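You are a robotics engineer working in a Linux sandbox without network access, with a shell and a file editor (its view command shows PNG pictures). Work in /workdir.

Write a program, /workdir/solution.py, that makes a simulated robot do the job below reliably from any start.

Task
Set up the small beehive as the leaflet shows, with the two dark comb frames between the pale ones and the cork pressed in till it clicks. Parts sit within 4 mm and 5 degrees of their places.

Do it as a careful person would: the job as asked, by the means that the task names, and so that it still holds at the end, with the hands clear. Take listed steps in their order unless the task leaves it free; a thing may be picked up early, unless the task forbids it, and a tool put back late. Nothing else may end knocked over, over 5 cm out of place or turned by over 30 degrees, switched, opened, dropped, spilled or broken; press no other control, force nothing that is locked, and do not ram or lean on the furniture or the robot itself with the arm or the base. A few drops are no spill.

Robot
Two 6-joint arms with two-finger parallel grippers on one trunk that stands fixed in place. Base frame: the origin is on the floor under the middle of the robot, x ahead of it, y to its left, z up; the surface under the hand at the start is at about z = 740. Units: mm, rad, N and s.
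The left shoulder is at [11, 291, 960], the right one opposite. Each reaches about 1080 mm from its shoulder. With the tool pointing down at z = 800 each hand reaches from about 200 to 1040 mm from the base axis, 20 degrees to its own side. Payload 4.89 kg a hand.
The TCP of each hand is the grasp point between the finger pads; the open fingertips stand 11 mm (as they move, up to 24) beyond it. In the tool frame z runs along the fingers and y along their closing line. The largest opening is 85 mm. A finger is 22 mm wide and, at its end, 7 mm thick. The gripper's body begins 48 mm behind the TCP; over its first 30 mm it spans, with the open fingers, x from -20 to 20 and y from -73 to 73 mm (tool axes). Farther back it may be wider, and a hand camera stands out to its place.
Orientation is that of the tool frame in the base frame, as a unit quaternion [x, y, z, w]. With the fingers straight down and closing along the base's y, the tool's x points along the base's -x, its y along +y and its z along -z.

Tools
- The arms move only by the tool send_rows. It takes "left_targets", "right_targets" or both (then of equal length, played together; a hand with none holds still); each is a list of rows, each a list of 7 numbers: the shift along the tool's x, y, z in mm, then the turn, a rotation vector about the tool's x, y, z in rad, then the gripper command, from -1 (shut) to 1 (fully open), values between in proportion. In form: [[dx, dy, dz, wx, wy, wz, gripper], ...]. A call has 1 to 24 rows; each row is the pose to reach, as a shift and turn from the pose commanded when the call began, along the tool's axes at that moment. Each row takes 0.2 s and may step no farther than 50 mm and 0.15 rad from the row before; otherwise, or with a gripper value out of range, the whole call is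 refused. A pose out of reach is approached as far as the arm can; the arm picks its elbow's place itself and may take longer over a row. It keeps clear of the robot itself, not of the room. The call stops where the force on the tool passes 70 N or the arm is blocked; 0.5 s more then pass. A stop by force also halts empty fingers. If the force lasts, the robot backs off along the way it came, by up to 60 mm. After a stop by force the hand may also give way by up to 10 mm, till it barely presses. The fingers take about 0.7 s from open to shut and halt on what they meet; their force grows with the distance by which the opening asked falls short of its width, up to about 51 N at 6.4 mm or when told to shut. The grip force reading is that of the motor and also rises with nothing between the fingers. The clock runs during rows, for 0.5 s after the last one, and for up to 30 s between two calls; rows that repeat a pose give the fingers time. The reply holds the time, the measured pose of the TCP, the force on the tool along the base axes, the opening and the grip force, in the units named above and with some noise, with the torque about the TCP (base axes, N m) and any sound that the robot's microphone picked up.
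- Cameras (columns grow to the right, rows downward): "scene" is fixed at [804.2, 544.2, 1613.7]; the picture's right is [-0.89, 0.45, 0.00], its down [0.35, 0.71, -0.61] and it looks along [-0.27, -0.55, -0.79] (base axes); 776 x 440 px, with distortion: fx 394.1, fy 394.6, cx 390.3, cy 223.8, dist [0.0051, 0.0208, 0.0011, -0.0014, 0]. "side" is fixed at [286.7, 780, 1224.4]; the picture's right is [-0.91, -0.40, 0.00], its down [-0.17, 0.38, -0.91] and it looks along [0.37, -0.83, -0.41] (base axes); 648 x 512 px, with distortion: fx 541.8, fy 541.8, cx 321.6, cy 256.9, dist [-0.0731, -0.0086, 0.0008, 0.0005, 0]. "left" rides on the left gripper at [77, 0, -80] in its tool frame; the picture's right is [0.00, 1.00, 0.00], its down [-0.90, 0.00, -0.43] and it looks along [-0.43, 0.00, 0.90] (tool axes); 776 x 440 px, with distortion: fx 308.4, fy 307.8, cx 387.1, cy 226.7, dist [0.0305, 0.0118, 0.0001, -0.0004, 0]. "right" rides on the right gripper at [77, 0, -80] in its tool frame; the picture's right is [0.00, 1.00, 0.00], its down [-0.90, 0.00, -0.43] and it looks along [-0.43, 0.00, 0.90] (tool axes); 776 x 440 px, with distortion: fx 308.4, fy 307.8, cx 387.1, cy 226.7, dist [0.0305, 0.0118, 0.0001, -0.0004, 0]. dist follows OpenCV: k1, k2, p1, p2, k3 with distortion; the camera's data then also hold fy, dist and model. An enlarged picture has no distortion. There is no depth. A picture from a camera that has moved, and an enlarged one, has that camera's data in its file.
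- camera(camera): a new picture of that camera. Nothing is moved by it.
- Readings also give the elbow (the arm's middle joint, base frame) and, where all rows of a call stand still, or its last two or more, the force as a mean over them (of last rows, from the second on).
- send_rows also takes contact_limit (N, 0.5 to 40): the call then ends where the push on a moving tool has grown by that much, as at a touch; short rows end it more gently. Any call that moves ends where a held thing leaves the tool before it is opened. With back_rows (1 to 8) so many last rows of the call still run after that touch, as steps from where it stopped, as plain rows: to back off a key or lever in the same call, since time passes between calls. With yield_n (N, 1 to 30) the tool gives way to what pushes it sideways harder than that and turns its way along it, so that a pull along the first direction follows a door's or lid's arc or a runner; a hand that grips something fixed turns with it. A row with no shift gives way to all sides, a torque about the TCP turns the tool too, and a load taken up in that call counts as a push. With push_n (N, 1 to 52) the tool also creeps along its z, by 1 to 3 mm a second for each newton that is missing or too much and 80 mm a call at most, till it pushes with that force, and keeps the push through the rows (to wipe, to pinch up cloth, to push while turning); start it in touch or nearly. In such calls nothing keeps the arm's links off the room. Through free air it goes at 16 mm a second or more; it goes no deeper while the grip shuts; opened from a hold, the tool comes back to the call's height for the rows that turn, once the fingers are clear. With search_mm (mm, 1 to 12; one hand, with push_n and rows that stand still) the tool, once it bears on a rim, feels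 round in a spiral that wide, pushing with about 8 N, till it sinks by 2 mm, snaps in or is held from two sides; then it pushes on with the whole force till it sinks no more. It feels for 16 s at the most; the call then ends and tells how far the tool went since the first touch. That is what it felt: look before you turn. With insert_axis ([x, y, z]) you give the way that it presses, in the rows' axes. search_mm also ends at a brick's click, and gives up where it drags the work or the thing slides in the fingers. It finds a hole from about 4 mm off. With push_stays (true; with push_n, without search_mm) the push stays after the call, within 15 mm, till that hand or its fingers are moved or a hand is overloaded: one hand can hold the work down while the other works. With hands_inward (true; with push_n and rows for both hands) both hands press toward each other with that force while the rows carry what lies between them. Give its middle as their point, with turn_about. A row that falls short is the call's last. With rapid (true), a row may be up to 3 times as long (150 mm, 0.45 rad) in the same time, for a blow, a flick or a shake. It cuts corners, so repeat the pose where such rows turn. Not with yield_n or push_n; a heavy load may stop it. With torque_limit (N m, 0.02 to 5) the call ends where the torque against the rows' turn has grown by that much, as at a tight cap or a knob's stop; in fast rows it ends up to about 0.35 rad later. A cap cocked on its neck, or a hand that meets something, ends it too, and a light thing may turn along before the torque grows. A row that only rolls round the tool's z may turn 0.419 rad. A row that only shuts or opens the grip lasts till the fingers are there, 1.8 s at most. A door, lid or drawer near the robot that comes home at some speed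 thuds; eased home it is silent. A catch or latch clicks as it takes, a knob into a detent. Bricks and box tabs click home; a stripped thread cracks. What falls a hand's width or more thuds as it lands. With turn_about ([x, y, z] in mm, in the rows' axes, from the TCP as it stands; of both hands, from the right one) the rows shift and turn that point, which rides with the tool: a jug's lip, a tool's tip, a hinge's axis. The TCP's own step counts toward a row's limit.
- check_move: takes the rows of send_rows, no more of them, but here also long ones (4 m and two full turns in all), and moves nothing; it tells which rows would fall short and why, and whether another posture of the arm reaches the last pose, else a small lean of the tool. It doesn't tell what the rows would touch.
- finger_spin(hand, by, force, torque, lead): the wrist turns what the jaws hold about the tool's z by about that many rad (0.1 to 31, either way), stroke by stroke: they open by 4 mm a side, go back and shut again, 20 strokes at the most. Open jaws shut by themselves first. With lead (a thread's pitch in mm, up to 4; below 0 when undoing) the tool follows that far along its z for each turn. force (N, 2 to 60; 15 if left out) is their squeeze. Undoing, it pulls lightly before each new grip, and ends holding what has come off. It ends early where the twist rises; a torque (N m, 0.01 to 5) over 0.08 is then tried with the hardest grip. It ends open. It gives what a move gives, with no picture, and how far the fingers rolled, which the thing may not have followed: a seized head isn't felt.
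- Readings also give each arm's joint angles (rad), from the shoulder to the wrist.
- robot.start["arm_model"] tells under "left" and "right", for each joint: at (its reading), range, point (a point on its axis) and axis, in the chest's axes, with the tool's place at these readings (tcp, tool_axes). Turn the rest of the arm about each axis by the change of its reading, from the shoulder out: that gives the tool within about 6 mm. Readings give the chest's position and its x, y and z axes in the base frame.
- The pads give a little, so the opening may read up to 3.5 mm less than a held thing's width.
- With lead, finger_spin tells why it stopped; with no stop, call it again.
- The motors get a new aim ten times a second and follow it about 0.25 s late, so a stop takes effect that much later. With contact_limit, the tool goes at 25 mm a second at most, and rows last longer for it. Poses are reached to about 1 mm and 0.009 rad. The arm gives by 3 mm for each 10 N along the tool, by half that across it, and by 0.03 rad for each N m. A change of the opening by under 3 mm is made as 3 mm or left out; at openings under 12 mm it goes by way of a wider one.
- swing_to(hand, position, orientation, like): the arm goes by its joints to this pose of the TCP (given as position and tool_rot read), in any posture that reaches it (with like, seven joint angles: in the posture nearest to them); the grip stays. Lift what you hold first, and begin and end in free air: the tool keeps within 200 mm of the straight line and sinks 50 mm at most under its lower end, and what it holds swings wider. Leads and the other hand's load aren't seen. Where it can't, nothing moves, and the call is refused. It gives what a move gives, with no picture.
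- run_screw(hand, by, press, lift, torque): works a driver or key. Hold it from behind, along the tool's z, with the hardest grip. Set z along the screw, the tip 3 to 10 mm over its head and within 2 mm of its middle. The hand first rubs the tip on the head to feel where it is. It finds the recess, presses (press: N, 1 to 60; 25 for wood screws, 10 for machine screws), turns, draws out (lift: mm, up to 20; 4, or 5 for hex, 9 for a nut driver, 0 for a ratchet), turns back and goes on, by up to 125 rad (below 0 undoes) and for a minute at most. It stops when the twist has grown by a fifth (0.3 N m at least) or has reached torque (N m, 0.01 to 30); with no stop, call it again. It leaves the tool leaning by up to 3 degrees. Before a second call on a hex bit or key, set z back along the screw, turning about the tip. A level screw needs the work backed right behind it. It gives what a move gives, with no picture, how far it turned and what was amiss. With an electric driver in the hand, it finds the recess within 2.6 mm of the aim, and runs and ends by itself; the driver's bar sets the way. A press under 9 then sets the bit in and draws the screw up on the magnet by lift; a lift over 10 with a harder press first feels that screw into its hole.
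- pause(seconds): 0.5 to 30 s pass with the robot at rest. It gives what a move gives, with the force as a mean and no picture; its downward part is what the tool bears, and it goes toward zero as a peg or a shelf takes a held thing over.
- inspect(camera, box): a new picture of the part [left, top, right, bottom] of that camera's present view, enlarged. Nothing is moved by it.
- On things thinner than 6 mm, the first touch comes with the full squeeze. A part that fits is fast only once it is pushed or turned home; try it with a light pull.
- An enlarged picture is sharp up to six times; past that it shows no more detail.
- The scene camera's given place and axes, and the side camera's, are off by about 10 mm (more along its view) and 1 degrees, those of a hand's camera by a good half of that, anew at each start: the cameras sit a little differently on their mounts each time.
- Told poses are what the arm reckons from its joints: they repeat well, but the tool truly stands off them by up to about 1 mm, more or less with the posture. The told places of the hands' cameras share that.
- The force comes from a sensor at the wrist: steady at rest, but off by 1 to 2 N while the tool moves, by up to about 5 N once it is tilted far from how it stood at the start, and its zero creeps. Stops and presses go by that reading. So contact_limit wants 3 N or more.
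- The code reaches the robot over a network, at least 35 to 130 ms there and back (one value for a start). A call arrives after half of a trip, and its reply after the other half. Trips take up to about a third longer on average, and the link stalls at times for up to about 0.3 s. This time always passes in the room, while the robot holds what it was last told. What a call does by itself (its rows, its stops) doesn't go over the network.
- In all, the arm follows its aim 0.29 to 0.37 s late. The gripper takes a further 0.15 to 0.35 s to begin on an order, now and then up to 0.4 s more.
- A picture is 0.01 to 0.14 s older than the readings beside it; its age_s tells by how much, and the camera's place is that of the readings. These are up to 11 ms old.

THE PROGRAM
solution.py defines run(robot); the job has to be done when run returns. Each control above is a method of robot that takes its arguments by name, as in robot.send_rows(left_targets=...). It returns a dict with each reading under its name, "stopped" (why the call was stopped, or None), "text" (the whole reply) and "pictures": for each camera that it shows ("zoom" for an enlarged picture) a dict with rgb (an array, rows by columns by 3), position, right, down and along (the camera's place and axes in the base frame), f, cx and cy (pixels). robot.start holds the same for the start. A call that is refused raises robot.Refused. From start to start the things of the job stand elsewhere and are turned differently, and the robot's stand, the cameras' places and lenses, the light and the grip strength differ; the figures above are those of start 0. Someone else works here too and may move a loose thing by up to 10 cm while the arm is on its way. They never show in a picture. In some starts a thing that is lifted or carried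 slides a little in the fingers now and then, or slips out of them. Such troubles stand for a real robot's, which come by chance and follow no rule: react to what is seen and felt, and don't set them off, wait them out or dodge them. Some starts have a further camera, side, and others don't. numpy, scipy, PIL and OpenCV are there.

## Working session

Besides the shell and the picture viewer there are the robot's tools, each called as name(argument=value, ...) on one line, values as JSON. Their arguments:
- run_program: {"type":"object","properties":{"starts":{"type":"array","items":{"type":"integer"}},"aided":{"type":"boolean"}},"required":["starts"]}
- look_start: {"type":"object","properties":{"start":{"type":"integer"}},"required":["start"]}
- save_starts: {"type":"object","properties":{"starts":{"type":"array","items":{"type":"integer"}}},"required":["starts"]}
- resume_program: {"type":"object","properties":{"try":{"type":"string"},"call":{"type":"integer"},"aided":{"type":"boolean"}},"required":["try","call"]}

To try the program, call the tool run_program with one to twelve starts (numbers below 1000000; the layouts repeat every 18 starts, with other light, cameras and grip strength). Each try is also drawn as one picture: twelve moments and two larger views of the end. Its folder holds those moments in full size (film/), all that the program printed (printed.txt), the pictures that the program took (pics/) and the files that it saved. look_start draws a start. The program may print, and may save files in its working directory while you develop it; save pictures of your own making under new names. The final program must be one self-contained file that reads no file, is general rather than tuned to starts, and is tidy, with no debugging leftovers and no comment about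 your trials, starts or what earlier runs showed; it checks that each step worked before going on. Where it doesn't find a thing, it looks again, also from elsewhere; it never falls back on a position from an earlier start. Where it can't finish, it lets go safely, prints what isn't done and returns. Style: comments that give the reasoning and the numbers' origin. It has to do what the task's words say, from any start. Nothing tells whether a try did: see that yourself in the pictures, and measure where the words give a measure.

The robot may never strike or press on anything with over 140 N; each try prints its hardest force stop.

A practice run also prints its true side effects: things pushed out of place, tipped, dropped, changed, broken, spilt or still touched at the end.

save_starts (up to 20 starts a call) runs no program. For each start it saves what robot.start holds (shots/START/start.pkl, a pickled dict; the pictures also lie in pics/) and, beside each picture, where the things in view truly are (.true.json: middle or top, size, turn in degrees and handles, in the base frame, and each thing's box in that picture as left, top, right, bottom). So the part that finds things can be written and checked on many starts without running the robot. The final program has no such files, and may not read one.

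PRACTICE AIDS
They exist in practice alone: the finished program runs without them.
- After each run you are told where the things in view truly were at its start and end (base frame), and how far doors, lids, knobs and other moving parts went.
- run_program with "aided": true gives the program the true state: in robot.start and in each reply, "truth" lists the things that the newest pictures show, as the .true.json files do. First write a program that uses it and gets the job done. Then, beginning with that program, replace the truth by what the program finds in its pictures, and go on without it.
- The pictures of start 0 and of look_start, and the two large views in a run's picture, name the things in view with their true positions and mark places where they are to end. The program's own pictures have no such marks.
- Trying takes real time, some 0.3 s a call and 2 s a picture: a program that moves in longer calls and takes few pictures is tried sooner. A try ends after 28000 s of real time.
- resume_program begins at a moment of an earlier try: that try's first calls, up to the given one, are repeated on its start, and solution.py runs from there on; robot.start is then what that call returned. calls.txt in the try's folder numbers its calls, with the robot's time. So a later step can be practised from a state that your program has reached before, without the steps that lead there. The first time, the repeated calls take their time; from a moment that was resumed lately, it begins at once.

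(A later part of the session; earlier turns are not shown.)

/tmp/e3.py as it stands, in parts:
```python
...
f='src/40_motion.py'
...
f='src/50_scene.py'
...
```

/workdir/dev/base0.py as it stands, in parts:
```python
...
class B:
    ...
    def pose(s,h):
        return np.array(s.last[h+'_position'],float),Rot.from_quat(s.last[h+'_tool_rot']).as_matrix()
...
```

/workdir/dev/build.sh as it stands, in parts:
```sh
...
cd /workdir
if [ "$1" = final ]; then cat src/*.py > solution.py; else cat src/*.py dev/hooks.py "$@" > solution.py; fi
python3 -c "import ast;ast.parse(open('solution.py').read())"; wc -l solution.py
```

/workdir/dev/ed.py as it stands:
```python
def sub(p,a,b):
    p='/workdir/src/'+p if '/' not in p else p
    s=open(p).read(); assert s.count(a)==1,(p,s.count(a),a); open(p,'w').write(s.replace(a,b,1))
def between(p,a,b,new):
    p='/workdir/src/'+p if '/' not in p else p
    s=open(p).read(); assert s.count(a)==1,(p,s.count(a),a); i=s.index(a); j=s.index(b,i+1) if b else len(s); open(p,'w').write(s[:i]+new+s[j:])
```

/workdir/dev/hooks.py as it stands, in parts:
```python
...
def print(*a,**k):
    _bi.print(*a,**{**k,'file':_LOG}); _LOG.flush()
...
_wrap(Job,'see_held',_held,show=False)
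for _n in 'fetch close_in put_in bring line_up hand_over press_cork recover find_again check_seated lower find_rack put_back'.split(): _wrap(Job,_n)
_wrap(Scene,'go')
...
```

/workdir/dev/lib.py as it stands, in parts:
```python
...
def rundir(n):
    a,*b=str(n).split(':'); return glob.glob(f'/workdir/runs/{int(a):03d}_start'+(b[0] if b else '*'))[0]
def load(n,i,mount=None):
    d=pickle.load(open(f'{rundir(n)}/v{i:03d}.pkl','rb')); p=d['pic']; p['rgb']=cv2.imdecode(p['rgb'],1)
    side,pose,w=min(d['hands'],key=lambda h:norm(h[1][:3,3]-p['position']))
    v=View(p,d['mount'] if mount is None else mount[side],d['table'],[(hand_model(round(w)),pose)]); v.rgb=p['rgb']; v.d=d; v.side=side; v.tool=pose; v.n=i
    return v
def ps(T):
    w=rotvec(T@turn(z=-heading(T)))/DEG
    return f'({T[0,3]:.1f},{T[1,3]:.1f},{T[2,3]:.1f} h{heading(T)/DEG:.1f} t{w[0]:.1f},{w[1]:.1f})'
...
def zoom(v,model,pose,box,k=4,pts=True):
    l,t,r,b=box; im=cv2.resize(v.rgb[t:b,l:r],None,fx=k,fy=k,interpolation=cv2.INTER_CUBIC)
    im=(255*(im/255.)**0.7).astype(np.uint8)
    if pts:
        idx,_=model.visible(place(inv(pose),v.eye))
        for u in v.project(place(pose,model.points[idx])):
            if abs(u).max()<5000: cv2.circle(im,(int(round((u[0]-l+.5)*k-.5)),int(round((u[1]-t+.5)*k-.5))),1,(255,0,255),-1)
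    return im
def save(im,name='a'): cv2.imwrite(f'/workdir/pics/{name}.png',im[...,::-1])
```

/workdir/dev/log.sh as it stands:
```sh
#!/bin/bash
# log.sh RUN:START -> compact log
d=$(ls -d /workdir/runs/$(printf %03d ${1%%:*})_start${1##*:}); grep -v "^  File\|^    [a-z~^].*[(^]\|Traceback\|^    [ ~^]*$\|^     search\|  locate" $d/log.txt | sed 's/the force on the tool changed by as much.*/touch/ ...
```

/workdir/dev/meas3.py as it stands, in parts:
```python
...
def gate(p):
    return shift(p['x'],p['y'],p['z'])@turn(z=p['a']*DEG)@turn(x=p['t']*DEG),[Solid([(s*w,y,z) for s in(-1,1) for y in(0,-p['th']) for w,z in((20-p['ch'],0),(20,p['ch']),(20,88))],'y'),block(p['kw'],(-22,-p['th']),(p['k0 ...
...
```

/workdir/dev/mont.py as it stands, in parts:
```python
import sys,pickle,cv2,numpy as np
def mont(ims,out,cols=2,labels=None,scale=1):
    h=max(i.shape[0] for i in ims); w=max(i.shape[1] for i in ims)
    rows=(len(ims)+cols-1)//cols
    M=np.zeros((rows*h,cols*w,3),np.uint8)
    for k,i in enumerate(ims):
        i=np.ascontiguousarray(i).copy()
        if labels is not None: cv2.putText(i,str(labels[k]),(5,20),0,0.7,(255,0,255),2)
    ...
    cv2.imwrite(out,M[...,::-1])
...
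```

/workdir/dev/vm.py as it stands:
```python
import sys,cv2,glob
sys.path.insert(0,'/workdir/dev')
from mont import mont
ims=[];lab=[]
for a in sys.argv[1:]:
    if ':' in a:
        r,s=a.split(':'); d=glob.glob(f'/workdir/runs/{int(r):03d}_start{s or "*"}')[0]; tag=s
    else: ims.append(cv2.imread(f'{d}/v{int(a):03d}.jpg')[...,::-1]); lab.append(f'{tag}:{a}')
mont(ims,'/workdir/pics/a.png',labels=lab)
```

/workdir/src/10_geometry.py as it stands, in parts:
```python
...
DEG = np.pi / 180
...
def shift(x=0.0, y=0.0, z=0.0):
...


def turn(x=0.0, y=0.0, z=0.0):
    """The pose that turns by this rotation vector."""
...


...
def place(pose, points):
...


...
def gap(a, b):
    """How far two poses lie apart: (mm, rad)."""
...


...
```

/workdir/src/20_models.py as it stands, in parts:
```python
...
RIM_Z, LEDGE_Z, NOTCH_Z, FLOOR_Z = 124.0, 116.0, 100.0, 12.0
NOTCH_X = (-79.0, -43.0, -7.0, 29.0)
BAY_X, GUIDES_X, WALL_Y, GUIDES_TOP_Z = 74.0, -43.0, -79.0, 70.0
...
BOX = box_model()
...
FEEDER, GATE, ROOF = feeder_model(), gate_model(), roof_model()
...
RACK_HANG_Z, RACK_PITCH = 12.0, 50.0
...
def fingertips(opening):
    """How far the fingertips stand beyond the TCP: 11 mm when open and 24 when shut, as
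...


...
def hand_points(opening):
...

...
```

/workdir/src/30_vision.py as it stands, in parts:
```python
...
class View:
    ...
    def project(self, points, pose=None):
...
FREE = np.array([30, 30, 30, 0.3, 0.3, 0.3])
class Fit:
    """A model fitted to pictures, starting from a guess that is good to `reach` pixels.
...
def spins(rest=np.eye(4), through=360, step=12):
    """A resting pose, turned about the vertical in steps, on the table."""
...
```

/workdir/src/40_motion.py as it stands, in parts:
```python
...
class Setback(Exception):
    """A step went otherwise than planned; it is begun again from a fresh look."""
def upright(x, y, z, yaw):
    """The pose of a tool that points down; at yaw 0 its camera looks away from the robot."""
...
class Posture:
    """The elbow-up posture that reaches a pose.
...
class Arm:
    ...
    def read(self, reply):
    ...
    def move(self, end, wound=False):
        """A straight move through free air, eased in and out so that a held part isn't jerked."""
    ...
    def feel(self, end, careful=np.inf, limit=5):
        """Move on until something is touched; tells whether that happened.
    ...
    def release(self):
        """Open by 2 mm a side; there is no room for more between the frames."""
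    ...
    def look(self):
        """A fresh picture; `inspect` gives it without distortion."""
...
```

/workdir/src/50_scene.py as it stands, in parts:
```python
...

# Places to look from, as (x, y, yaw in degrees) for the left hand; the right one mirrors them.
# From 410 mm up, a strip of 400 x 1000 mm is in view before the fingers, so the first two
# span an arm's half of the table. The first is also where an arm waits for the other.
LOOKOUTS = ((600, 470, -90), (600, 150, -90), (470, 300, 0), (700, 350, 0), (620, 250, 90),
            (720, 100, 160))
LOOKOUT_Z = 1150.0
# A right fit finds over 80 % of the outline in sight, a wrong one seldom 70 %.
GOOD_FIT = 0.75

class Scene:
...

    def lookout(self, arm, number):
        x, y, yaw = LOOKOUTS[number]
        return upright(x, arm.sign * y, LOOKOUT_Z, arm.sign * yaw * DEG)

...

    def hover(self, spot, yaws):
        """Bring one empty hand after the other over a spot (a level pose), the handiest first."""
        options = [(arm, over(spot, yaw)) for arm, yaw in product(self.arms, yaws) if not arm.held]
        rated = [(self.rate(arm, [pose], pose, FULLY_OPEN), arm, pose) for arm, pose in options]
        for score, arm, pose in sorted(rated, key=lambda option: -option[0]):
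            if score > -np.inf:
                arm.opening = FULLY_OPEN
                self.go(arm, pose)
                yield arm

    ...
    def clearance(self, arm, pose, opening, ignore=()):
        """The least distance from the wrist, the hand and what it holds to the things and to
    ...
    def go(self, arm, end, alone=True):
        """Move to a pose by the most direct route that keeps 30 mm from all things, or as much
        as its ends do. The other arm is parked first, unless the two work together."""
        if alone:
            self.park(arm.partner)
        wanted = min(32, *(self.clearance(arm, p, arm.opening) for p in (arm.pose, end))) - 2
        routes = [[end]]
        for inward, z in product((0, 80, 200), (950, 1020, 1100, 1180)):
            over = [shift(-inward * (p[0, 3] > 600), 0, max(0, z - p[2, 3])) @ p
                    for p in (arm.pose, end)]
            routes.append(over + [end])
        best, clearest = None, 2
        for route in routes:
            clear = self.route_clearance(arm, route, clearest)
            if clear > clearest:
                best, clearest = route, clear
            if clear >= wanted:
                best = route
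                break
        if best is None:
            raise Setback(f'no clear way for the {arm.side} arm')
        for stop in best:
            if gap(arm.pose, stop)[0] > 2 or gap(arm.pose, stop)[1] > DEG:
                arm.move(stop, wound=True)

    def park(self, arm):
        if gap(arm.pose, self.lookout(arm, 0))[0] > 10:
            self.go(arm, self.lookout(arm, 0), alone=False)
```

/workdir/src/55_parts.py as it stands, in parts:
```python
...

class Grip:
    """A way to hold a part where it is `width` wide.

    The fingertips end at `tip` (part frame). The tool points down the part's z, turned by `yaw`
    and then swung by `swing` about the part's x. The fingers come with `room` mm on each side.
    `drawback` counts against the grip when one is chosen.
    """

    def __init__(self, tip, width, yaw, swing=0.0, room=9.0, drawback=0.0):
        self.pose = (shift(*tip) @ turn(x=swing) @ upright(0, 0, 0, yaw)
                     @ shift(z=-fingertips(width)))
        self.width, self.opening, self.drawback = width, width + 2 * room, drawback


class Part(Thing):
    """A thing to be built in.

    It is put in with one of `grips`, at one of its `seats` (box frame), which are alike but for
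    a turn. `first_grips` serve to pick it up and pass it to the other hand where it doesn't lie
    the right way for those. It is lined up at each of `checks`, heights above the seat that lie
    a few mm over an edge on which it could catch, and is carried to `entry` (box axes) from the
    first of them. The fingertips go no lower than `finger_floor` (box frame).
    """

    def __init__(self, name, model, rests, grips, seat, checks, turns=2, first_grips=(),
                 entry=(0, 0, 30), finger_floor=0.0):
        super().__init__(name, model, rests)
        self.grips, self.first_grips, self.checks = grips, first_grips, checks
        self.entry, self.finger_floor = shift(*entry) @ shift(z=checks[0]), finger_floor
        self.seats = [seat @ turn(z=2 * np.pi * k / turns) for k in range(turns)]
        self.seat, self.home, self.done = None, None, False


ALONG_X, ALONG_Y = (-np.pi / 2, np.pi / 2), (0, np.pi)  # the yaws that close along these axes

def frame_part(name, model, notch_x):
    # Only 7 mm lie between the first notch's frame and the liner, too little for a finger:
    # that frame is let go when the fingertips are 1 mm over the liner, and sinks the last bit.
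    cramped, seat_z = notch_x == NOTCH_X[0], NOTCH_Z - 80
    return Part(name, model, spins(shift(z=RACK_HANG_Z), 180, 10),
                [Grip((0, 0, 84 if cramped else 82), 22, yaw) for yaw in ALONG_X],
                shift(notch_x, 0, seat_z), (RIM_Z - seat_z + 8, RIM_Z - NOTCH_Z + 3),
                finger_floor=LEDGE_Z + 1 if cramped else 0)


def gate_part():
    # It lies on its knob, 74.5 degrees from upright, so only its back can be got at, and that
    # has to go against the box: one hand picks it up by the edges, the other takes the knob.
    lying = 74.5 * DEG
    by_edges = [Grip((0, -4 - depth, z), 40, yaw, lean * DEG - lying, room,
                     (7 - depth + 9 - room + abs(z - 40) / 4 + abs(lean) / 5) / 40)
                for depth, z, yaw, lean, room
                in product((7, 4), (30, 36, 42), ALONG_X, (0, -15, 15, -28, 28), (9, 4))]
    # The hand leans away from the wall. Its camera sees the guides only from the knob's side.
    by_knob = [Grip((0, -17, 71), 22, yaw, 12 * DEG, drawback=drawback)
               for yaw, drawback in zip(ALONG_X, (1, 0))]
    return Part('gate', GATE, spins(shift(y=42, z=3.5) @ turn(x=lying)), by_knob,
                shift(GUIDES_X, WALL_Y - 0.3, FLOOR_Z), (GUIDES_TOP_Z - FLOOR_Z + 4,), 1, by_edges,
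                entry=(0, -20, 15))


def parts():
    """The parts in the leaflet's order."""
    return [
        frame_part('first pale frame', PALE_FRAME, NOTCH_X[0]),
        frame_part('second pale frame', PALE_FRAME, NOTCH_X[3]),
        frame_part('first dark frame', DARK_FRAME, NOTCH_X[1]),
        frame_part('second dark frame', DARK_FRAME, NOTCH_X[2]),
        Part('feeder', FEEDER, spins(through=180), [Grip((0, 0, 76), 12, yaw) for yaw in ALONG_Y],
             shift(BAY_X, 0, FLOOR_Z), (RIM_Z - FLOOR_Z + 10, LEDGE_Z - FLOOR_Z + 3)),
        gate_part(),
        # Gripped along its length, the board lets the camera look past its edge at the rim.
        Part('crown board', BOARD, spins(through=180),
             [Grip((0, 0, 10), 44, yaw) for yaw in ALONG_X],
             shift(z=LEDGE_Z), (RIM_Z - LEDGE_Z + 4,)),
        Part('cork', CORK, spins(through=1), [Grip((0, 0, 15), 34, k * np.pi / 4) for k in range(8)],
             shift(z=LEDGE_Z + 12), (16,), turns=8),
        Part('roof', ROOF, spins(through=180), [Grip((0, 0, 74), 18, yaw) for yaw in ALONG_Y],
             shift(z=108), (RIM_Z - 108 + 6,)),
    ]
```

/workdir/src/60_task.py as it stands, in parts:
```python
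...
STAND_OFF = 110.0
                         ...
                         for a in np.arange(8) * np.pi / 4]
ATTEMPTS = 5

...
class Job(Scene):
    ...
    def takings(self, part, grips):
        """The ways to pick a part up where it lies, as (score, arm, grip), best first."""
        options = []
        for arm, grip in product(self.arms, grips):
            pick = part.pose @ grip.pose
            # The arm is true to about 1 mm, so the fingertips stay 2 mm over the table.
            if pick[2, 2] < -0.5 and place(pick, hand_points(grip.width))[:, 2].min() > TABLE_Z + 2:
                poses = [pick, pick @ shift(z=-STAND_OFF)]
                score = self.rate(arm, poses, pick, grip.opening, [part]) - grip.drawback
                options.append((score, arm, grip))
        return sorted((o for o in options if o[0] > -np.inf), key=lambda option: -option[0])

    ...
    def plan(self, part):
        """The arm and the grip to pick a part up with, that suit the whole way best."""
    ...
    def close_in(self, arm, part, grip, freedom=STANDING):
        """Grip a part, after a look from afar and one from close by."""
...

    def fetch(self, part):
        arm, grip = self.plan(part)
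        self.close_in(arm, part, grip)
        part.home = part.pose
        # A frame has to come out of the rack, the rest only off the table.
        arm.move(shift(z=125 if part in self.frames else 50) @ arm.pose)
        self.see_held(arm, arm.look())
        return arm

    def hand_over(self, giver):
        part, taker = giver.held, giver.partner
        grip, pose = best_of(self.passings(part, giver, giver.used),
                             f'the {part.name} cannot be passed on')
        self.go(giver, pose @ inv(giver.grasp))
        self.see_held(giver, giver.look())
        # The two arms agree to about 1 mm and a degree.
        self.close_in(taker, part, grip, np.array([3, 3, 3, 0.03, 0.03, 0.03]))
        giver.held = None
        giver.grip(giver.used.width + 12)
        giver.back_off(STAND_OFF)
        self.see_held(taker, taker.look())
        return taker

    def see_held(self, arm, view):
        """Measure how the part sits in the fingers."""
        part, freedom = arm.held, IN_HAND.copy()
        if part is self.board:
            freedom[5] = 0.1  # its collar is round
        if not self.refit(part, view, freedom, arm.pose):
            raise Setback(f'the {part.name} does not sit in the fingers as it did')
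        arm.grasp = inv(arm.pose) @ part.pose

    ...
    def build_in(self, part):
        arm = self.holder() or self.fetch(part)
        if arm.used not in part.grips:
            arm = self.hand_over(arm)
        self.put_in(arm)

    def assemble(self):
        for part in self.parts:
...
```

```bash
cd /workdir && dev/log.sh 14:12 | grep -n "BOX q" | head -12 | cut -c1-60; cat > dev/t9.py <<'E'
exec(open('/workdir/dev/lib.py').read())
ims=[]
for r,i in (('14:12',3),('14:12',2)):
    v=load(r,i); b=Fit([v],BOX,v.d['poses']['hive box'],FREE,reach=24).pose
    P=v.project(place(b,list(product((-111,111),(-79,79),(124,))))); c=P.mean(0).astype(int)
    ims.append(zoom(v,BOX,b,(c[0]-160,max(0,c[1]-130),c[0]+160,max(0,c[1]-130)+250),3,False))
save(np.hstack(ims))
E
python3 dev/t9.py
```

```text
8:     v2 BOX q0.99 n199 c0.99 moved 15.2mm 0.8deg (499.5,-6
9:     v3 BOX q1.00 n190 c1.00 moved 3.4mm 0.9deg (512.3,-63
10:     v4 BOX q0.96 n231 c0.96 moved 10.2mm 0.8deg (514.4,-
11:     v2 BOX q0.77 n185 c0.77 moved 15.3mm 0.8deg (499.4,-
12:     v3 BOX q1.00 n190 c1.00 moved 3.4mm 0.9deg (512.3,-6
13:     v4 BOX q0.97 n194 c0.97 moved 10.2mm 0.8deg (514.6,-
14:     v1 BOX q0.92 n165 c0.83 moved 3.7mm 0.7deg (514.7,-6
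23:     v7 BOX q1.00 n200 c1.00 moved 15.1mm 0.3deg (501.1,-
24:     v8 BOX q1.00 n190 c1.00 moved 13.5mm 0.3deg (507.4,-
25:     v9 BOX q0.96 n229 c0.94 moved 15.8mm 0.1deg (513.5,-
26:     v7 BOX q0.78 n187 c0.78 moved 15.1mm 0.2deg (501.0,-
27:     v8 BOX q1.00 n190 c1.00 moved 13.5mm 0.2deg (507.4,-
```

View /workdir/pics/a.png

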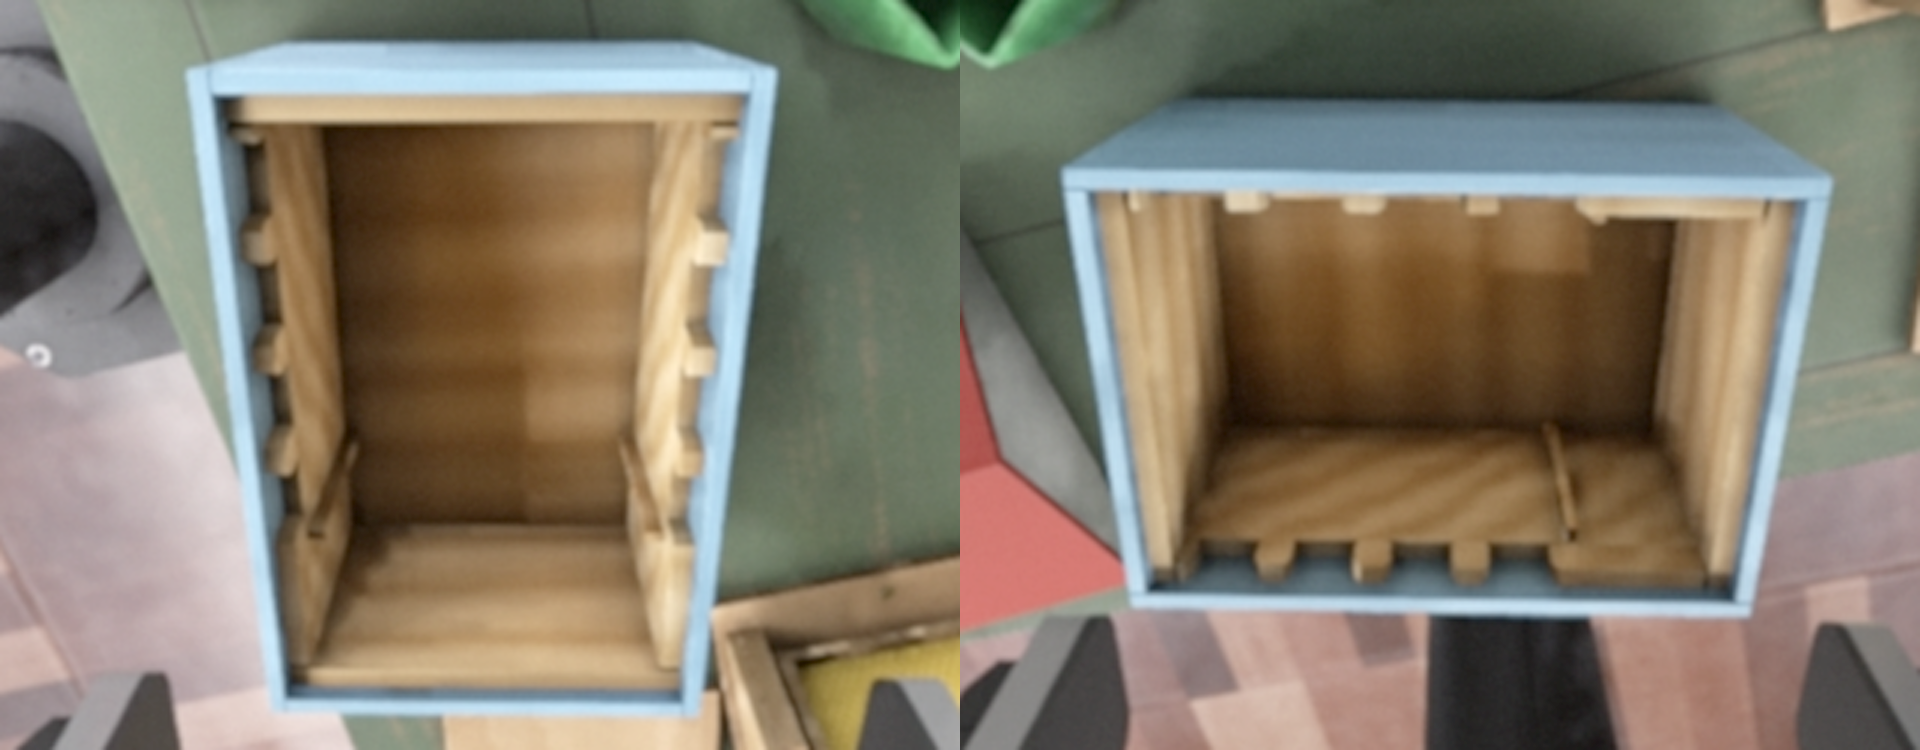

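```bash
cd /workdir && dev/log.sh 14:12 200 | grep -v "^     v[0-9]* [A-Z_]* q" | grep -B9 -A9 "Setback: no clear"; dev/log.sh 14:14 200 | grep -v "^     v[0-9]* [A-Z_]* q" | grep -m1 -B6 "Setback: no clear"; ls runs/014_start13/v*.jpg | tail -1; python3 dev/vm.py 14:13 55 56
```

```text
[186 t368] fetch crown board
   plan left (-0.0,0.0,32.1 h90.0 t0.0,-180.0) 62.0 0.0
[186 t368] close_in left crown board 
[186 t368] go left (482.0,-366.3,882.2 h169.5 t-177.0,32.7)
     #192 left {'cl': 6} rows 8 asked [ 0.13 -0.1  28.06] at [482.2, -367.0, 772.0] F [-0.6, 0.1, 0.5] T [-0.05, -0.07, 0.01] w 62.8   
     grasp [ 0.84 -0.48 32.41] axis tilt [-0.38 -0.12] width 44.0
[195 t382] put_in left
[195 t382] bring left
[195 t382] go left (507.3,-56.6,930.2 h165.5 t-174.0,45.1)
Setback: no clear way for the left arm.
[195 t382] recover crown board
[197 t386] put_in left
[197 t386] bring left
[197 t386] go left (507.3,-56.6,930.2 h165.5 t-174.0,45.1)
     grasp [ 1.12 -0.54 32.71] axis tilt [-0.41 -0.15] width 44.0  vs seat [-0.16 -0.24 42.02] [0.12 0.04 0.12]
[199 t389] go left (507.3,-56.3,930.0 h165.3 t-174.0,45.5)
[199 t389] lower left 12.0 0
[199 t389] line_up left 12.0 [0 0]
     grasp [ 0.92 -0.1  32.51] axis tilt [-0.31 -0.12] width 44.0  vs seat [-0.02 -0.37 12.22] [ 0.12  0.07 -0.34]
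[170 t364] go left (620.0,250.0,1150.0 h-90.0 t-0.0,-180.0)
[170 t364] go right (600.0,-470.0,1150.0 h-90.0 t-0.0,-180.0)
[174 t376] go right (620.0,-250.0,1150.0 h90.0 t0.0,-180.0)
[174 t376] go left (600.0,470.0,1150.0 h90.0 t0.0,-180.0)
[179 t392] go left (720.0,100.0,1150.0 h-20.0 t169.1,-61.6)
[179 t392] go right (600.0,-470.0,1150.0 h-90.0 t-0.0,-180.0)
Setback: no clear way for the left arm.
runs/014_start13/v058.jpg
```

View /workdir/pics/a.png

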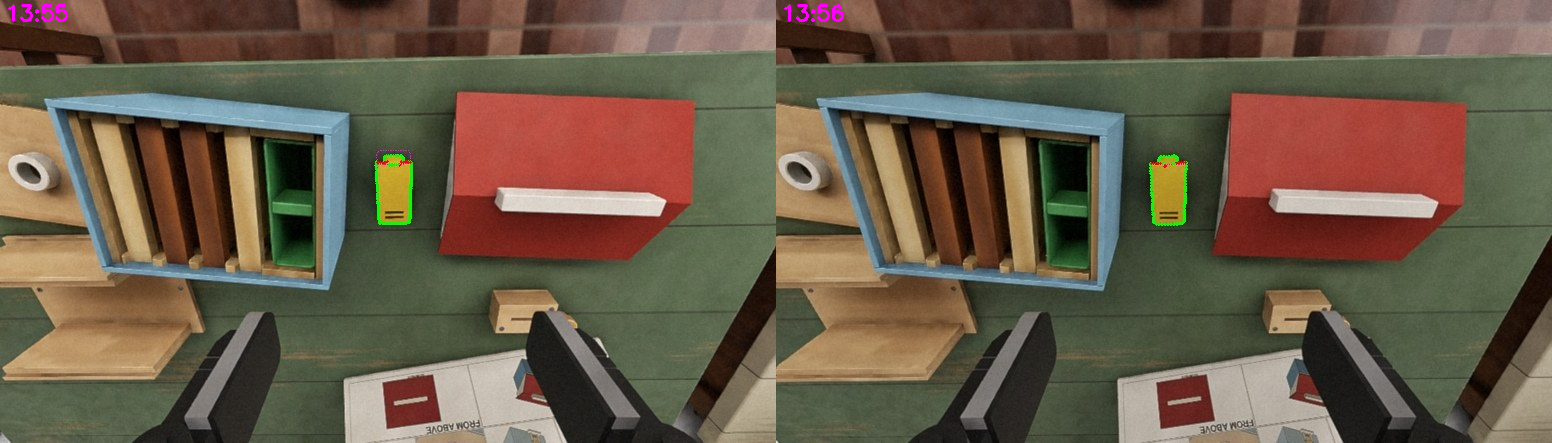

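```bash
cd /workdir && cat >> dev/lib.py <<'E'
def job_at(r,call,view=None):
    S=pickle.load(open(f'{rundir(r)}/state{call:03d}.pkl','rb')); J=Job(FakeRobot)
    for t in J.things: vars(t).update(S['things'][t.name])
    for a,d in zip(J.arms,S['arms']):
        vars(a).update(d); a.held=next((t for t in J.things if t.name==d['held']),None)
        a.used=(a.held.grips+list(a.held.first_grips))[d['used']] if a.held else None
        v=load(r,0); a.view=v; a.camera=inv(v.tool)@v.told; a.pose=a.aim=J.lookout(a,0)
        if a.held: a.pose=a.aim=a.held.pose@inv(a.grasp); a.width=a.held_width
    return J
E
cat > dev/t11.py <<'E'
exec(open('/workdir/dev/lib.py').read())
J=job_at('14:12',195); a=J.arms[0]
for n in range(6): print(n,[round(Posture(b,J.lookout(b,n)).spare,2) for b in J.arms])
for z in (0,20,50,100,200):
    p=shift(z=z)@a.pose
    print(z,J.clearance(a,p,44),[(t.name,round(J.clearance(a,p,44,[x for x in J.things+[a.partner] if x is not t and x is not a.held]),1)) for t in J.things+[] if t is not a.held and J.clearance(a,p,44,[x for x in J.things+[a.partner] if x is not t and x is not a.held])<30],Posture(a,p).spare)
import os
c=sorted(int(f[5:8]) for f in os.listdir(rundir('14:13')) if f.startswith('state'))
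J=job_at('14:13',c[-1]); print(inv(J.box.pose)@np.r_[J.gate.middle,1])
E
python3 dev/t11.py; dev/log.sh 14:14 | grep -A12 "find_again second" | head -30 | cut -c1-100
```

```text
0 [np.float64(1.09), np.float64(1.09)]
1 [np.float64(1.19), np.float64(1.19)]
2 [np.float64(0.83), np.float64(0.83)]
3 [np.float64(1.06), np.float64(1.06)]
4 [np.float64(1.21), np.float64(1.21)]
5 [np.float64(-0.01), np.float64(-0.01)]
0 7.9730210553929055 [('rack', np.float64(8.0))] 0.42197671548379256
20 7.9730210553929055 [('rack', np.float64(8.0))] 0.3940950596233288
50 7.9730210553929055 [('rack', np.float64(8.0))] 0.33884170108389056
100 15.779039269873863 [] 0.1885427879276482
200 15.779039269873863 [] -0.2105078174087968
[171.51  -6.61   5.73   1.  ]
[142 t300] find_again second dark frame 
[142 t300] go left (532.0,31.3,1054.0 h180.0 t-180.0,0.0)
     v48 DARK_FRAME q0.04 n6 c0.04 moved 3.8mm 3.4deg (585.0,33.9,901.6 h90.6 t-0.8,-3.0)
     v48 DARK_FRAME q0.00 n0 c0.00 moved 0.0mm 0.0deg (710.7,-365.1,751.8 h90.1 t0.0,-0.1)
[144 t302] go right (532.0,31.3,1054.0 h180.0 t-180.0,0.0)
[144 t302] go left (600.0,470.0,1150.0 h90.0 t0.0,-180.0)
     v49 DARK_FRAME q0.07 n10 c0.07 moved 18.0mm 18.5deg (569.9,18.8,898.4 h73.2 t6.1,8.1)
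     v49 DARK_FRAME q0.00 n0 c0.00 moved 0.0mm 0.0deg (710.7,-365.1,751.8 h90.1 t0.0,-0.1)
[147 t311] go left (582.0,81.3,1054.0 h90.0 t0.0,-180.0)
[147 t311] go right (600.0,-470.0,1150.0 h-90.0 t-0.0,-180.0)
     v50 DARK_FRAME q0.08 n8 c0.05 moved 2.1mm 4.5deg (584.1,30.9,902.6 h85.3 t0.1,-2.7)
     v50 DARK_FRAME q0.00 n0 c0.00 moved 0.0mm 0.0deg (710.7,-365.1,751.8 h90.1 t0.0,-0.1)
[150 t318] go left (600.0,470.0,1150.0 h90.0 t0.0,-180.0)
--
[190 t416] find_again second dark frame 
[190 t416] go left (532.0,31.3,1054.0 h180.0 t-180.0,0.0)
     v63 DARK_FRAME q0.05 n7 c0.05 moved 23.8mm 18.2deg (562.2,33.3,915.0 h90.5 t-0.2,17.9)
     v63 DARK_FRAME q0.00 n0 c0.00 moved 0.0mm 0.0deg (710.7,-365.1,751.8 h90.1 t0.0,-0.1)
[192 t419] go right (532.0,31.3,1054.0 h180.0 t-180.0,0.0)
[192 t419] go left (600.0,470.0,1150.0 h90.0 t0.0,-180.0)
     v64 DARK_FRAME q0.06 n9 c0.06 moved 6.5mm 4.2deg (583.6,32.7,908.4 h91.9 t-0.1,-3.1)
     v64 DARK_FRAME q0.00 n0 c0.00 moved 0.0mm 0.0deg (710.7,-365.1,751.8 h90.1 t0.0,-0.1)
[195 t427] go left (582.0,81.3,1054.0 h90.0 t0.0,-180.0)
[195 t427] go right (600.0,-470.0,1150.0 h-90.0 t-0.0,-180.0)
     v65 DARK_FRAME q0.10 n10 c0.07 moved 0.9mm 1.9deg (582.7,30.9,902.6 h87.2 t0.2,-0.9)
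     v65 DARK_FRAME q0.00 n0 c0.00 moved 0.0mm 0.0deg (710.7,-365.1,751.8 h90.1 t0.0,-0.1)
[198 t435] go left (600.0,470.0,1150.0 h90.0 t0.0,-180.0)
--
[238 t534] find_again second dark frame 
[238 t534] go left (532.0,31.3,1054.0 h180.0 t-180.0,0.0)
```

```bash
cd /workdir && cat > dev/t9.py <<'E'
exec(open('/workdir/dev/lib.py').read())
ims=[]
for r,i in (('14:14',48),('14:14',50)):
    v=load(r,i); t=[t for t in v.d['truth'] if t['name']=='comb frame' and t['centre'][2]>850][0]; print(t)
    c=v.project(np.array(t['centre'],float)).astype(int)
    ims.append(zoom(v,BOX,None,(c[0]-120,max(0,c[1]-110),c[0]+120,max(0,c[1]-110)+220),4,False))
save(np.hstack(ims))
E
python3 dev/t9.py
```

```text
{'name': 'comb frame', 'centre': [590.0, -18.0, 875.0], 'size': [22.0, 144.0, 92.0], 'yaw': -100.0, 'tilt': 47, 'foot_top_z': [798.0, 952.0]}
{'name': 'comb frame', 'centre': [590.0, -18.0, 875.0], 'size': [22.0, 144.0, 92.0], 'yaw': -100.0, 'tilt': 47, 'foot_top_z': [798.0, 952.0]}
```

View /workdir/pics/a.png

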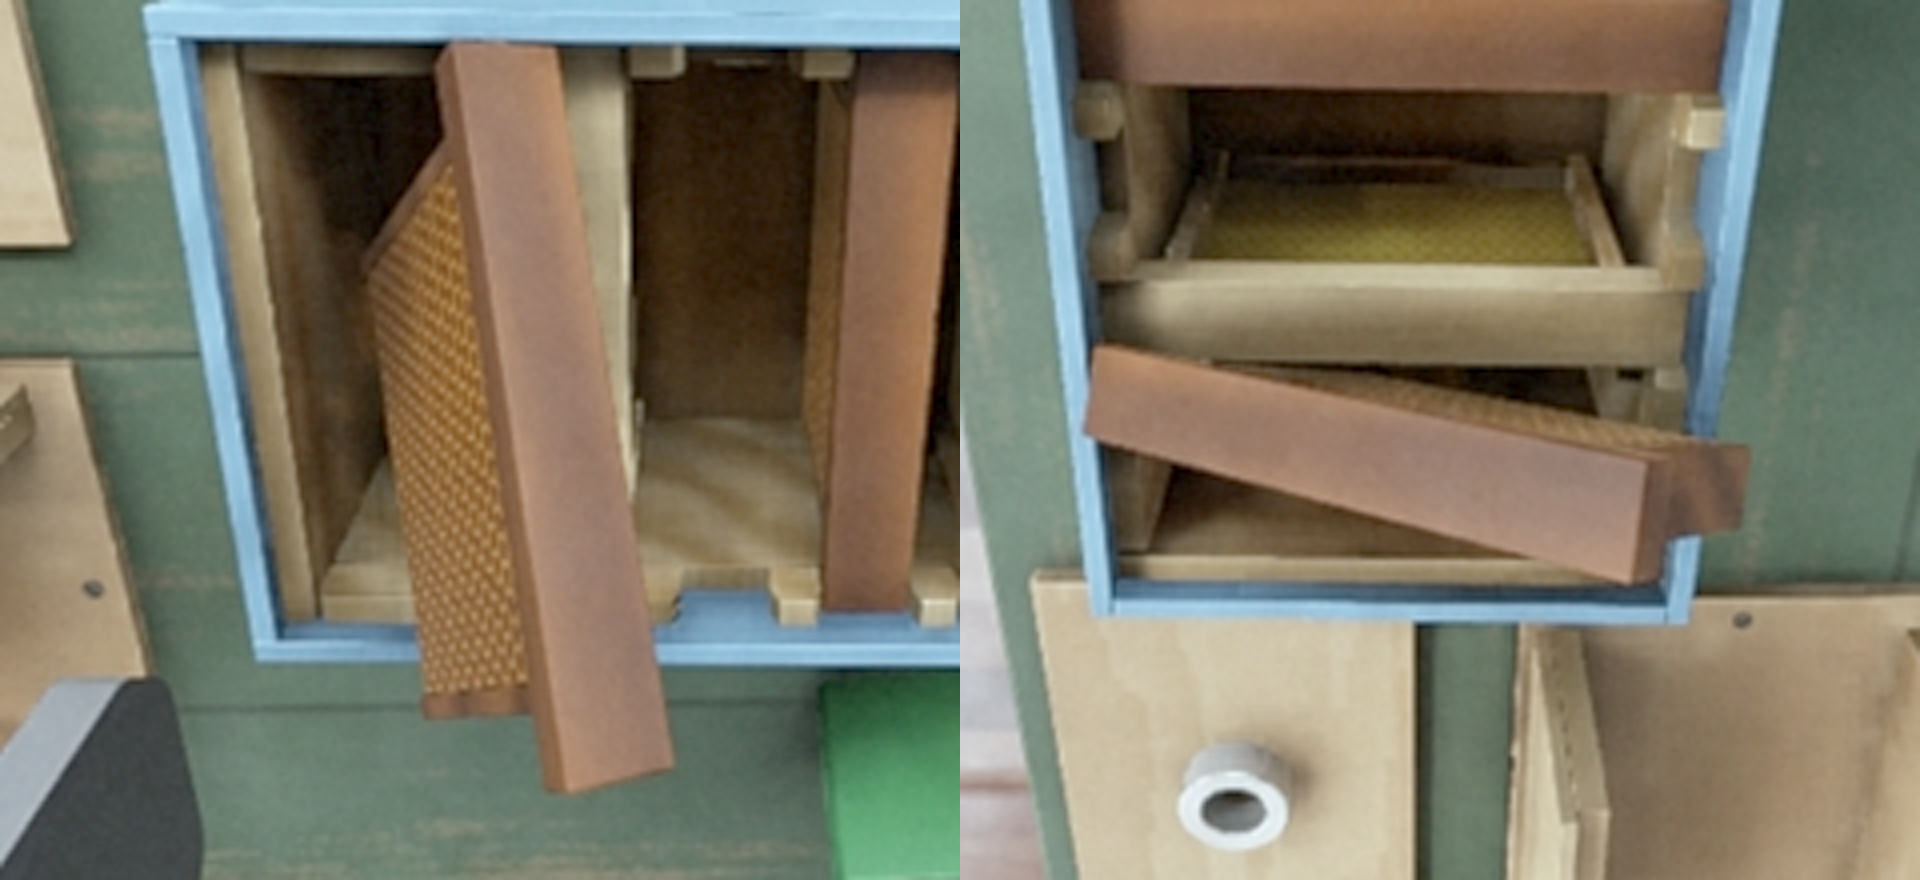

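```bash
cd /workdir && cat > /tmp/e4.py <<'E'
exec(open('dev/ed.py').read())
f='src/55_parts.py'
between(f,'class Grip:','class Part','''class Grip:
    """A way to hold a part where it is `width` wide.

    The fingertips end at `tip` (part frame). The tool points down the part's z, turned by `yaw`,
    then swung by `swing` about the part's x, and canted by `cant` about its own x. The fingers
    come with `room` mm on each side. `drawback` counts against the grip when one is chosen.
    """

    def __init__(self, tip, width, yaw, swing=0.0, cant=0.0, room=9.0, drawback=0.0):
        self.pose = (shift(*tip) @ turn(x=swing) @ upright(0, 0, 0, yaw) @ turn(x=cant)
                     @ shift(z=-fingertips(width)))
        self.width, self.opening, self.drawback = width, width + 2 * room, drawback


''')
between(f,'def frame_part','def parts','''def frame_part(name, model, notch_x):
    # The grip is 18 mm deep, as a part may slide in it; deeper, the fingers get too thick for
    # the 14 mm between two frames. Only 7 mm lie between the first notch's frame and the liner:
    # that frame is let go when the fingertips are 1 mm over the liner, and sinks the last bit.
    seat_z = NOTCH_Z - 80
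    return Part(name, model, spins(shift(z=RACK_HANG_Z), 180, 10),
                [Grip((0, 0, 74), 22, yaw) for yaw in ALONG_X],
                shift(notch_x, 0, seat_z), (RIM_Z - seat_z + 8, RIM_Z - NOTCH_Z + 3),
                finger_floor=LEDGE_Z + 1 if notch_x == NOTCH_X[0] else 0)


def gate_part():
    # It lies on its knob, 74.5 degrees from upright, so only its back can be got at, and that
    # has to go against the box: one hand picks it up by the edges, the other takes the knob.
    lying = 74.5 * DEG
    by_edges = [Grip((0, -4 - depth, z), 40, yaw, lean * DEG - lying, cant * DEG, room,
                     (7 - depth + 9 - room + abs(z - 40) / 4 + abs(lean) / 5 + abs(cant) * 2) / 40)
                for depth, z, yaw, lean, cant, room in product(
                    (7, 4), (30, 38, 46), ALONG_X, (0, -15, 15, -28, 28), (0, -6, 6, -11, 11), (9, 4))]
    # The hand leans away from the wall. Its camera sees the guides only from the knob's side.
    by_knob = [Grip((0, -17, 69), 22, yaw, 12 * DEG, drawback=drawback)
               for yaw, drawback in zip(ALONG_X, (1, 0))]
    return Part('gate', GATE, spins(shift(y=42, z=3.5) @ turn(x=lying)), by_knob,
                shift(GUIDES_X, WALL_Y - 0.3, FLOOR_Z), (GUIDES_TOP_Z - FLOOR_Z + 4,), 1, by_edges,
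                entry=(0, -20, 15))


''')
sub(f,"Grip((0, 0, 15), 34,","Grip((0, 0, 8), 34,")
sub(f,"(16,), turns=8)","(16,), turns=8, finger_floor=LEDGE_Z + 24 + 1)")
sub(f,"Grip((0, 0, 74), 18, yaw)","Grip((0, 0, 70), 18, yaw)")
sub(f,"Grip((0, 0, 10), 44, yaw)","Grip((0, 0, 9.5), 44, yaw)")
f='src/50_scene.py'
between(f,"# Places to look from","LOOKOUT_Z","""# Places to look from, as (x, y, yaw in degrees) for the left hand; the right one mirrors them.
# From 410 mm up, a strip of 400 x 1000 mm is in view before the fingers, so the first two
# span an arm's half of the table.
LOOKOUTS = ((600, 470, -90), (600, 150, -90), (470, 300, 0), (700, 350, 0), (620, 250, 90),
            (720, 100, 130))
# Here an arm waits for the other, which may have to reach across to all the things on its side.
PARKING = (450, 660, -60)
""")
between(f,"    def lookout(","    def hover",'''    def lookout(self, arm, spot):
        x, y, yaw = spot
        return upright(x, arm.sign * y, LOOKOUT_Z, arm.sign * yaw * DEG)

    def look_around(self, arms):
        """Pictures from one lookout after the other, for as long as the caller wants more."""
        for spot in LOOKOUTS:
            for arm in arms:
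                self.go(arm, self.lookout(arm, spot))
                yield arm.look()

''')
between(f,"    def park(",None,'''    def park(self, arm):
        if gap(arm.pose, self.lookout(arm, PARKING))[0] > 10:
            self.go(arm, self.lookout(arm, PARKING), alone=False)


''')
sub(f,"product((0, 80, 200), (950, 1020, 1100, 1180))","product((0, 80, 200), (900, 950, 1000, 1050, 1110, 1180))")
sub(f,"best, clearest = None, 2\n","best, clearest = None, min(2, wanted)\n")
f='src/60_task.py'
sub(f,"poses = [pick, pick @ shift(z=-STAND_OFF)]","poses = [pick, pick @ shift(z=-STAND_OFF), shift(z=180) @ pick]")
between(f,"    def fetch(","    def hand_over",'''    def lift(self, arm, pose):
        """The pose straight above at which the hand and its part have come free of all things."""
        poses = [shift(z=z) @ pose for z in range(50, 200, 15)]
        return next((p for p in poses if self.clearance(arm, p, arm.width) > 25), poses[-1])

    def fetch(self, part):
        arm, grip = self.plan(part)
        self.close_in(arm, part, grip)
        part.home, taken = part.pose, arm.grasp
        arm.move(self.lift(arm, arm.pose))
        self.see_held(arm, arm.look())
        # A grip that has lost 4 mm of its depth might not last the way.
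        middle = shift(*part.model.middle)
        if gap(taken @ middle, arm.grasp @ middle)[0] > 4 and self.lower_home(arm):
            arm.release()
            raise Setback(f'the {part.name} slid in the fingers')
        return arm

    def lower_home(self, arm):
        """Lower the held part to where it was picked up; tells whether it got there."""
        home = arm.held.home @ inv(arm.grasp)
        above = self.lift(arm, home)
        self.go(arm, above)
        arm.feel(shift(z=-4) @ home, careful=12)
        if gap(arm.pose, home)[0] > 5:
            arm.move(above)
        return gap(arm.pose, home)[0] <= 5

''')
sub(f,"""        if part is self.board:
            freedom[5] = 0.1  # its collar is round
""","""        if arm.used not in part.grips:
            freedom[3:] = 0.1  # narrow edges don't settle it
        elif part is self.board:
            freedom[5] = 0.1  # its collar is round
""")
sub(f,"ATTEMPTS = 5","ATTEMPTS = 8")
sub('dev/lib.py',"J.lookout(a,0)","J.lookout(a,PARKING)")
sub('dev/hooks.py',"find_rack put_back'","find_rack lower_home'")
E
python3 /tmp/e4.py; cat > dev/t11.py <<'E'
exec(open('/workdir/dev/lib.py').read())
import os
J=job_at('14:12',195); a=J.arms[0]
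for n in LOOKOUTS+(PARKING,): print(n,[round(Posture(b,J.lookout(b,n)).spare,2) for b in J.arms])
c=sorted(int(f[5:8]) for f in os.listdir(rundir('14:13')) if f.startswith('state'))
J=job_at('14:13',c[-1]); t0=time.time()
tk=J.takings(J.gate,J.gate.first_grips); print(len(tk),time.time()-t0)
arm,g=J.plan(J.gate); pick=J.gate.pose@g.pose; print(arm.side,g.drawback,g.opening,pick,J.clearance(arm,pick,g.opening,[J.gate,arm.partner]),time.time()-t0)
E
python3 dev/t11.py
```

```text
(600, 470, -90) [np.float64(1.09), np.float64(1.09)]
(600, 150, -90) [np.float64(1.19), np.float64(1.19)]
(470, 300, 0) [np.float64(0.83), np.float64(0.83)]
(700, 350, 0) [np.float64(1.06), np.float64(1.06)]
(620, 250, 90) [np.float64(1.21), np.float64(1.21)]
(720, 100, 130) [np.float64(0.52), np.float64(0.52)]
(450, 660, -60) [np.float64(0.89), np.float64(0.89)]
0 0.3772554397583008Traceback (most recent call last):
  File "/workdir/dev/t11.py", line 8, in <module>
    arm,g=J.plan(J.gate); pick=J.gate.pose@g.pose; print(arm.side,g.drawback,g.opening,pick,J.clearance(arm,pick,g.opening,[J.gate,arm.partner]),time.time()-t0)
          ~~~~~~^^^^^^^^
  File "/workdir/src/60_task.py", line 170, in plan
    return best_of(options, f'no arm can take the {part.name} as it lies')
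  File "/workdir/src/60_task.py", line 24, in best_of
    raise Setback(trouble)
Setback: no arm can take the gate as it lies
```

```bash
cd /workdir && cat > dev/t11.py <<'E'
exec(open('/workdir/dev/lib.py').read())
import os
c=sorted(int(f[5:8]) for f in os.listdir(rundir('14:13')) if f.startswith('state'))
J=job_at('14:13',c[-1]); t0=time.time()
g=J.gate; a=J.arms[0]
for t in J.things: print(t.name,ps(t.pose))
for z in (30,46,56):
  for depth in (7,4,2):
    row=[]
    for cant in (0,6,11,16,20):
      best=None
      for sg in (1,-1):
        G=Grip((0,-4-depth,z),40,np.pi/2,-74.5*DEG,sg*cant*DEG,4); pick=g.pose@G.pose
        r=(round(J.clearance(a,pick,48,[g,a.partner,J.roof]),1),round(J.clearance(a,pick,48,[g,a.partner,J.box]),1),round(place(pick,hand_points(40))[:,2].min()-740,1))
        best=r if best is None or r[0]>best[0] else best
      row.append(tuple(map(float,best)))
    print(z,depth,row)
E
python3 dev/t11.py
```

```text
hive box (539.4,-95.5,740.0 h83.3 t-0.1,-0.1)
leaflet (860.3,189.0,740.3 h-77.8 t-0.0,0.0)
stand (749.6,257.6,740.5 h-0.1 t-0.0,-0.1)
rack (708.2,-340.0,740.0 h90.2 t0.0,0.0)
first pale frame (530.1,-173.9,760.2 h83.3 t-0.1,-0.1)
second pale frame (542.7,-66.7,760.0 h83.3 t-0.1,-0.1)
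first dark frame (534.3,-138.2,760.1 h83.3 t-0.1,-0.1)
second dark frame (538.5,-102.4,760.0 h83.3 t-0.1,-0.1)
feeder (548.0,-22.0,751.9 h83.3 t-0.1,-0.1)
gate (611.4,74.0,744.5 h-90.0 t0.0,-74.6)
crown board (532.6,-355.4,740.7 h79.8 t0.0,0.0)
cork (778.8,322.3,740.4 h5.0 t-0.1,-0.1)
roof (557.3,259.7,740.2 h86.6 t-0.2,-0.1)
30 7 [(-2.5, 3.4, 1.9), (5.8, -0.9, -0.9), (16.1, -2.4, -3.3), (22.0, -6.9, -5.6), (26.3, -10.2, -7.4)]
30 4 [(-2.4, 4.3, 4.8), (5.9, -1.1, 1.9), (16.2, -2.4, -0.4), (22.1, -7.0, -2.7), (26.4, -10.2, -4.5)]
30 2 [(-2.5, 4.4, 6.7), (6.0, -0.5, 3.9), (16.3, -1.0, 1.5), (22.1, -6.6, -0.7), (26.5, -10.2, -2.5)]
46 7 [(-2.9, 4.3, 6.1), (4.0, -0.9, 3.3), (14.3, -1.4, 1.0), (20.2, -6.0, -1.3), (24.5, -9.2, -3.1)]
46 4 [(-3.0, 4.5, 9.0), (4.1, -0.6, 6.2), (14.4, -1.3, 3.9), (20.2, -6.0, 1.6), (24.6, -9.3, -0.2)]
46 2 [(-2.7, 4.3, 11.0), (4.1, -0.6, 8.1), (14.5, -0.7, 5.8), (20.3, -5.0, 3.5), (24.6, -9.3, 1.7)]
56 7 [(-2.3, 4.7, 8.8), (2.9, -0.9, 6.0), (13.2, -0.4, 3.6), (19.0, -2.7, 1.4), (23.4, -6.9, -0.4)]
56 4 [(-2.3, 5.1, 11.7), (4.0, -0.6, 8.9), (13.3, 0.4, 6.5), (19.1, -2.7, 4.2), (23.4, -5.3, 2.5)]
56 2 [(-2.2, 5.3, 13.6), (4.1, -0.3, 10.8), (13.3, -1.1, 8.5), (19.2, -2.8, 6.2), (23.5, -5.3, 4.4)]
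```

```bash
cd /workdir && cat > dev/t11.py <<'E'
exec(open('/workdir/dev/lib.py').read())
import os
c=sorted(int(f[5:8]) for f in os.listdir(rundir('14:13')) if f.startswith('state'))
J=job_at('14:13',c[-1]); t0=time.time()
g=J.gate; a=J.arms[0]; R=[]
for z,depth,lean,cant,yaw in product((30,38,46,52),(7,4,2),(-45,-35,-25,-15,0,15,25,35,45),(3,6,9,-3,-6,-9),ALONG_X):
    G=Grip((0,-4-depth,z),40,yaw,(lean-74.5)*DEG,cant*DEG,3); pick=g.pose@G.pose
    low=place(pick,hand_points(40))[:,2].min()-740
    if low>1.5: R.append((round(J.clearance(a,pick,46,[g,a.partner]),1),z,depth,lean,cant,round(yaw,1),round(low,1)))
for r in sorted(R)[::-1][:25]: print(*r)
E
python3 dev/t11.py
```

```text
3.2 52 2 -25 3 1.6 6.6
3.2 52 2 -25 -3 -1.6 6.6
2.8 46 4 -25 3 1.6 3.1
2.8 46 4 -25 -3 -1.6 3.1
2.8 46 2 -25 3 1.6 5.0
2.8 46 2 -25 -3 -1.6 5.0
2.8 38 2 -15 3 1.6 4.6
2.8 38 2 -15 -3 -1.6 4.6
2.5 38 4 -15 3 1.6 2.7
2.5 38 4 -15 -3 -1.6 2.7
2.4 38 2 -25 3 1.6 2.9
2.4 38 2 -25 -3 -1.6 2.9
2.3 52 2 -15 3 1.6 8.4
2.3 52 2 -15 -3 -1.6 8.4
2.3 46 2 -15 3 1.6 6.8
2.3 46 2 -15 -3 -1.6 6.8
2.3 30 2 -15 3 1.6 2.5
2.3 30 2 -15 -3 -1.6 2.5
2.1 38 2 -25 6 1.6 1.6
2.1 38 2 -25 -6 -1.6 1.6
2.0 52 4 -15 3 1.6 6.4
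2.0 52 4 -15 -3 -1.6 6.4
1.9 52 2 35 9 1.6 2.8
1.9 52 2 35 -9 -1.6 2.8
1.8 52 4 -25 9 1.6 2.2
```

look_start(start=15)

```text
time: 0.0
left_position: [535.2, 165.8, 1056.3]
left_tool_rot: [0.0, 1.0, 0.0, 0.0]
left_ft_force: [0.0, 0.0, 0.0]
left_ft_torque: [0.0, 0.0, 0.0]
left_gripper_width: 85.2
left_grasp_force: 0.1
left_joint angles: [0.241, 0.093, 0.0, 1.696, 1.787, 1.571, 0.241]
left_elbow: [96.0, 404.0, 1383.1]
right_position: [639.0, -346.9, 1112.0]
right_tool_rot: [0.0, 1.0, 0.0, 0.0]
right_ft_force: [0.0, 0.0, 0.0]
right_ft_torque: [0.0, 0.0, 0.0]
right_gripper_width: 85.2
right_grasp_force: 0.0
right_joint angles: [-0.106, 0.182, 0.0, 1.45, 1.634, 1.571, -0.106]
right_elbow: [136.9, -421.0, 1378.1]
chest position: [0.1, -0.1, 960.0]
chest axes: [[1.0, 0.0, 0.0], [0.0, 1.0, 0.0], [0.0, 0.0, 1.0]]
pictures: runs/015_start15/pics/000_scene.png, runs/015_start15/pics/000_right.png, runs/015_start15/pics/000_left.png, runs/015_start15/pics/000_side.png
```

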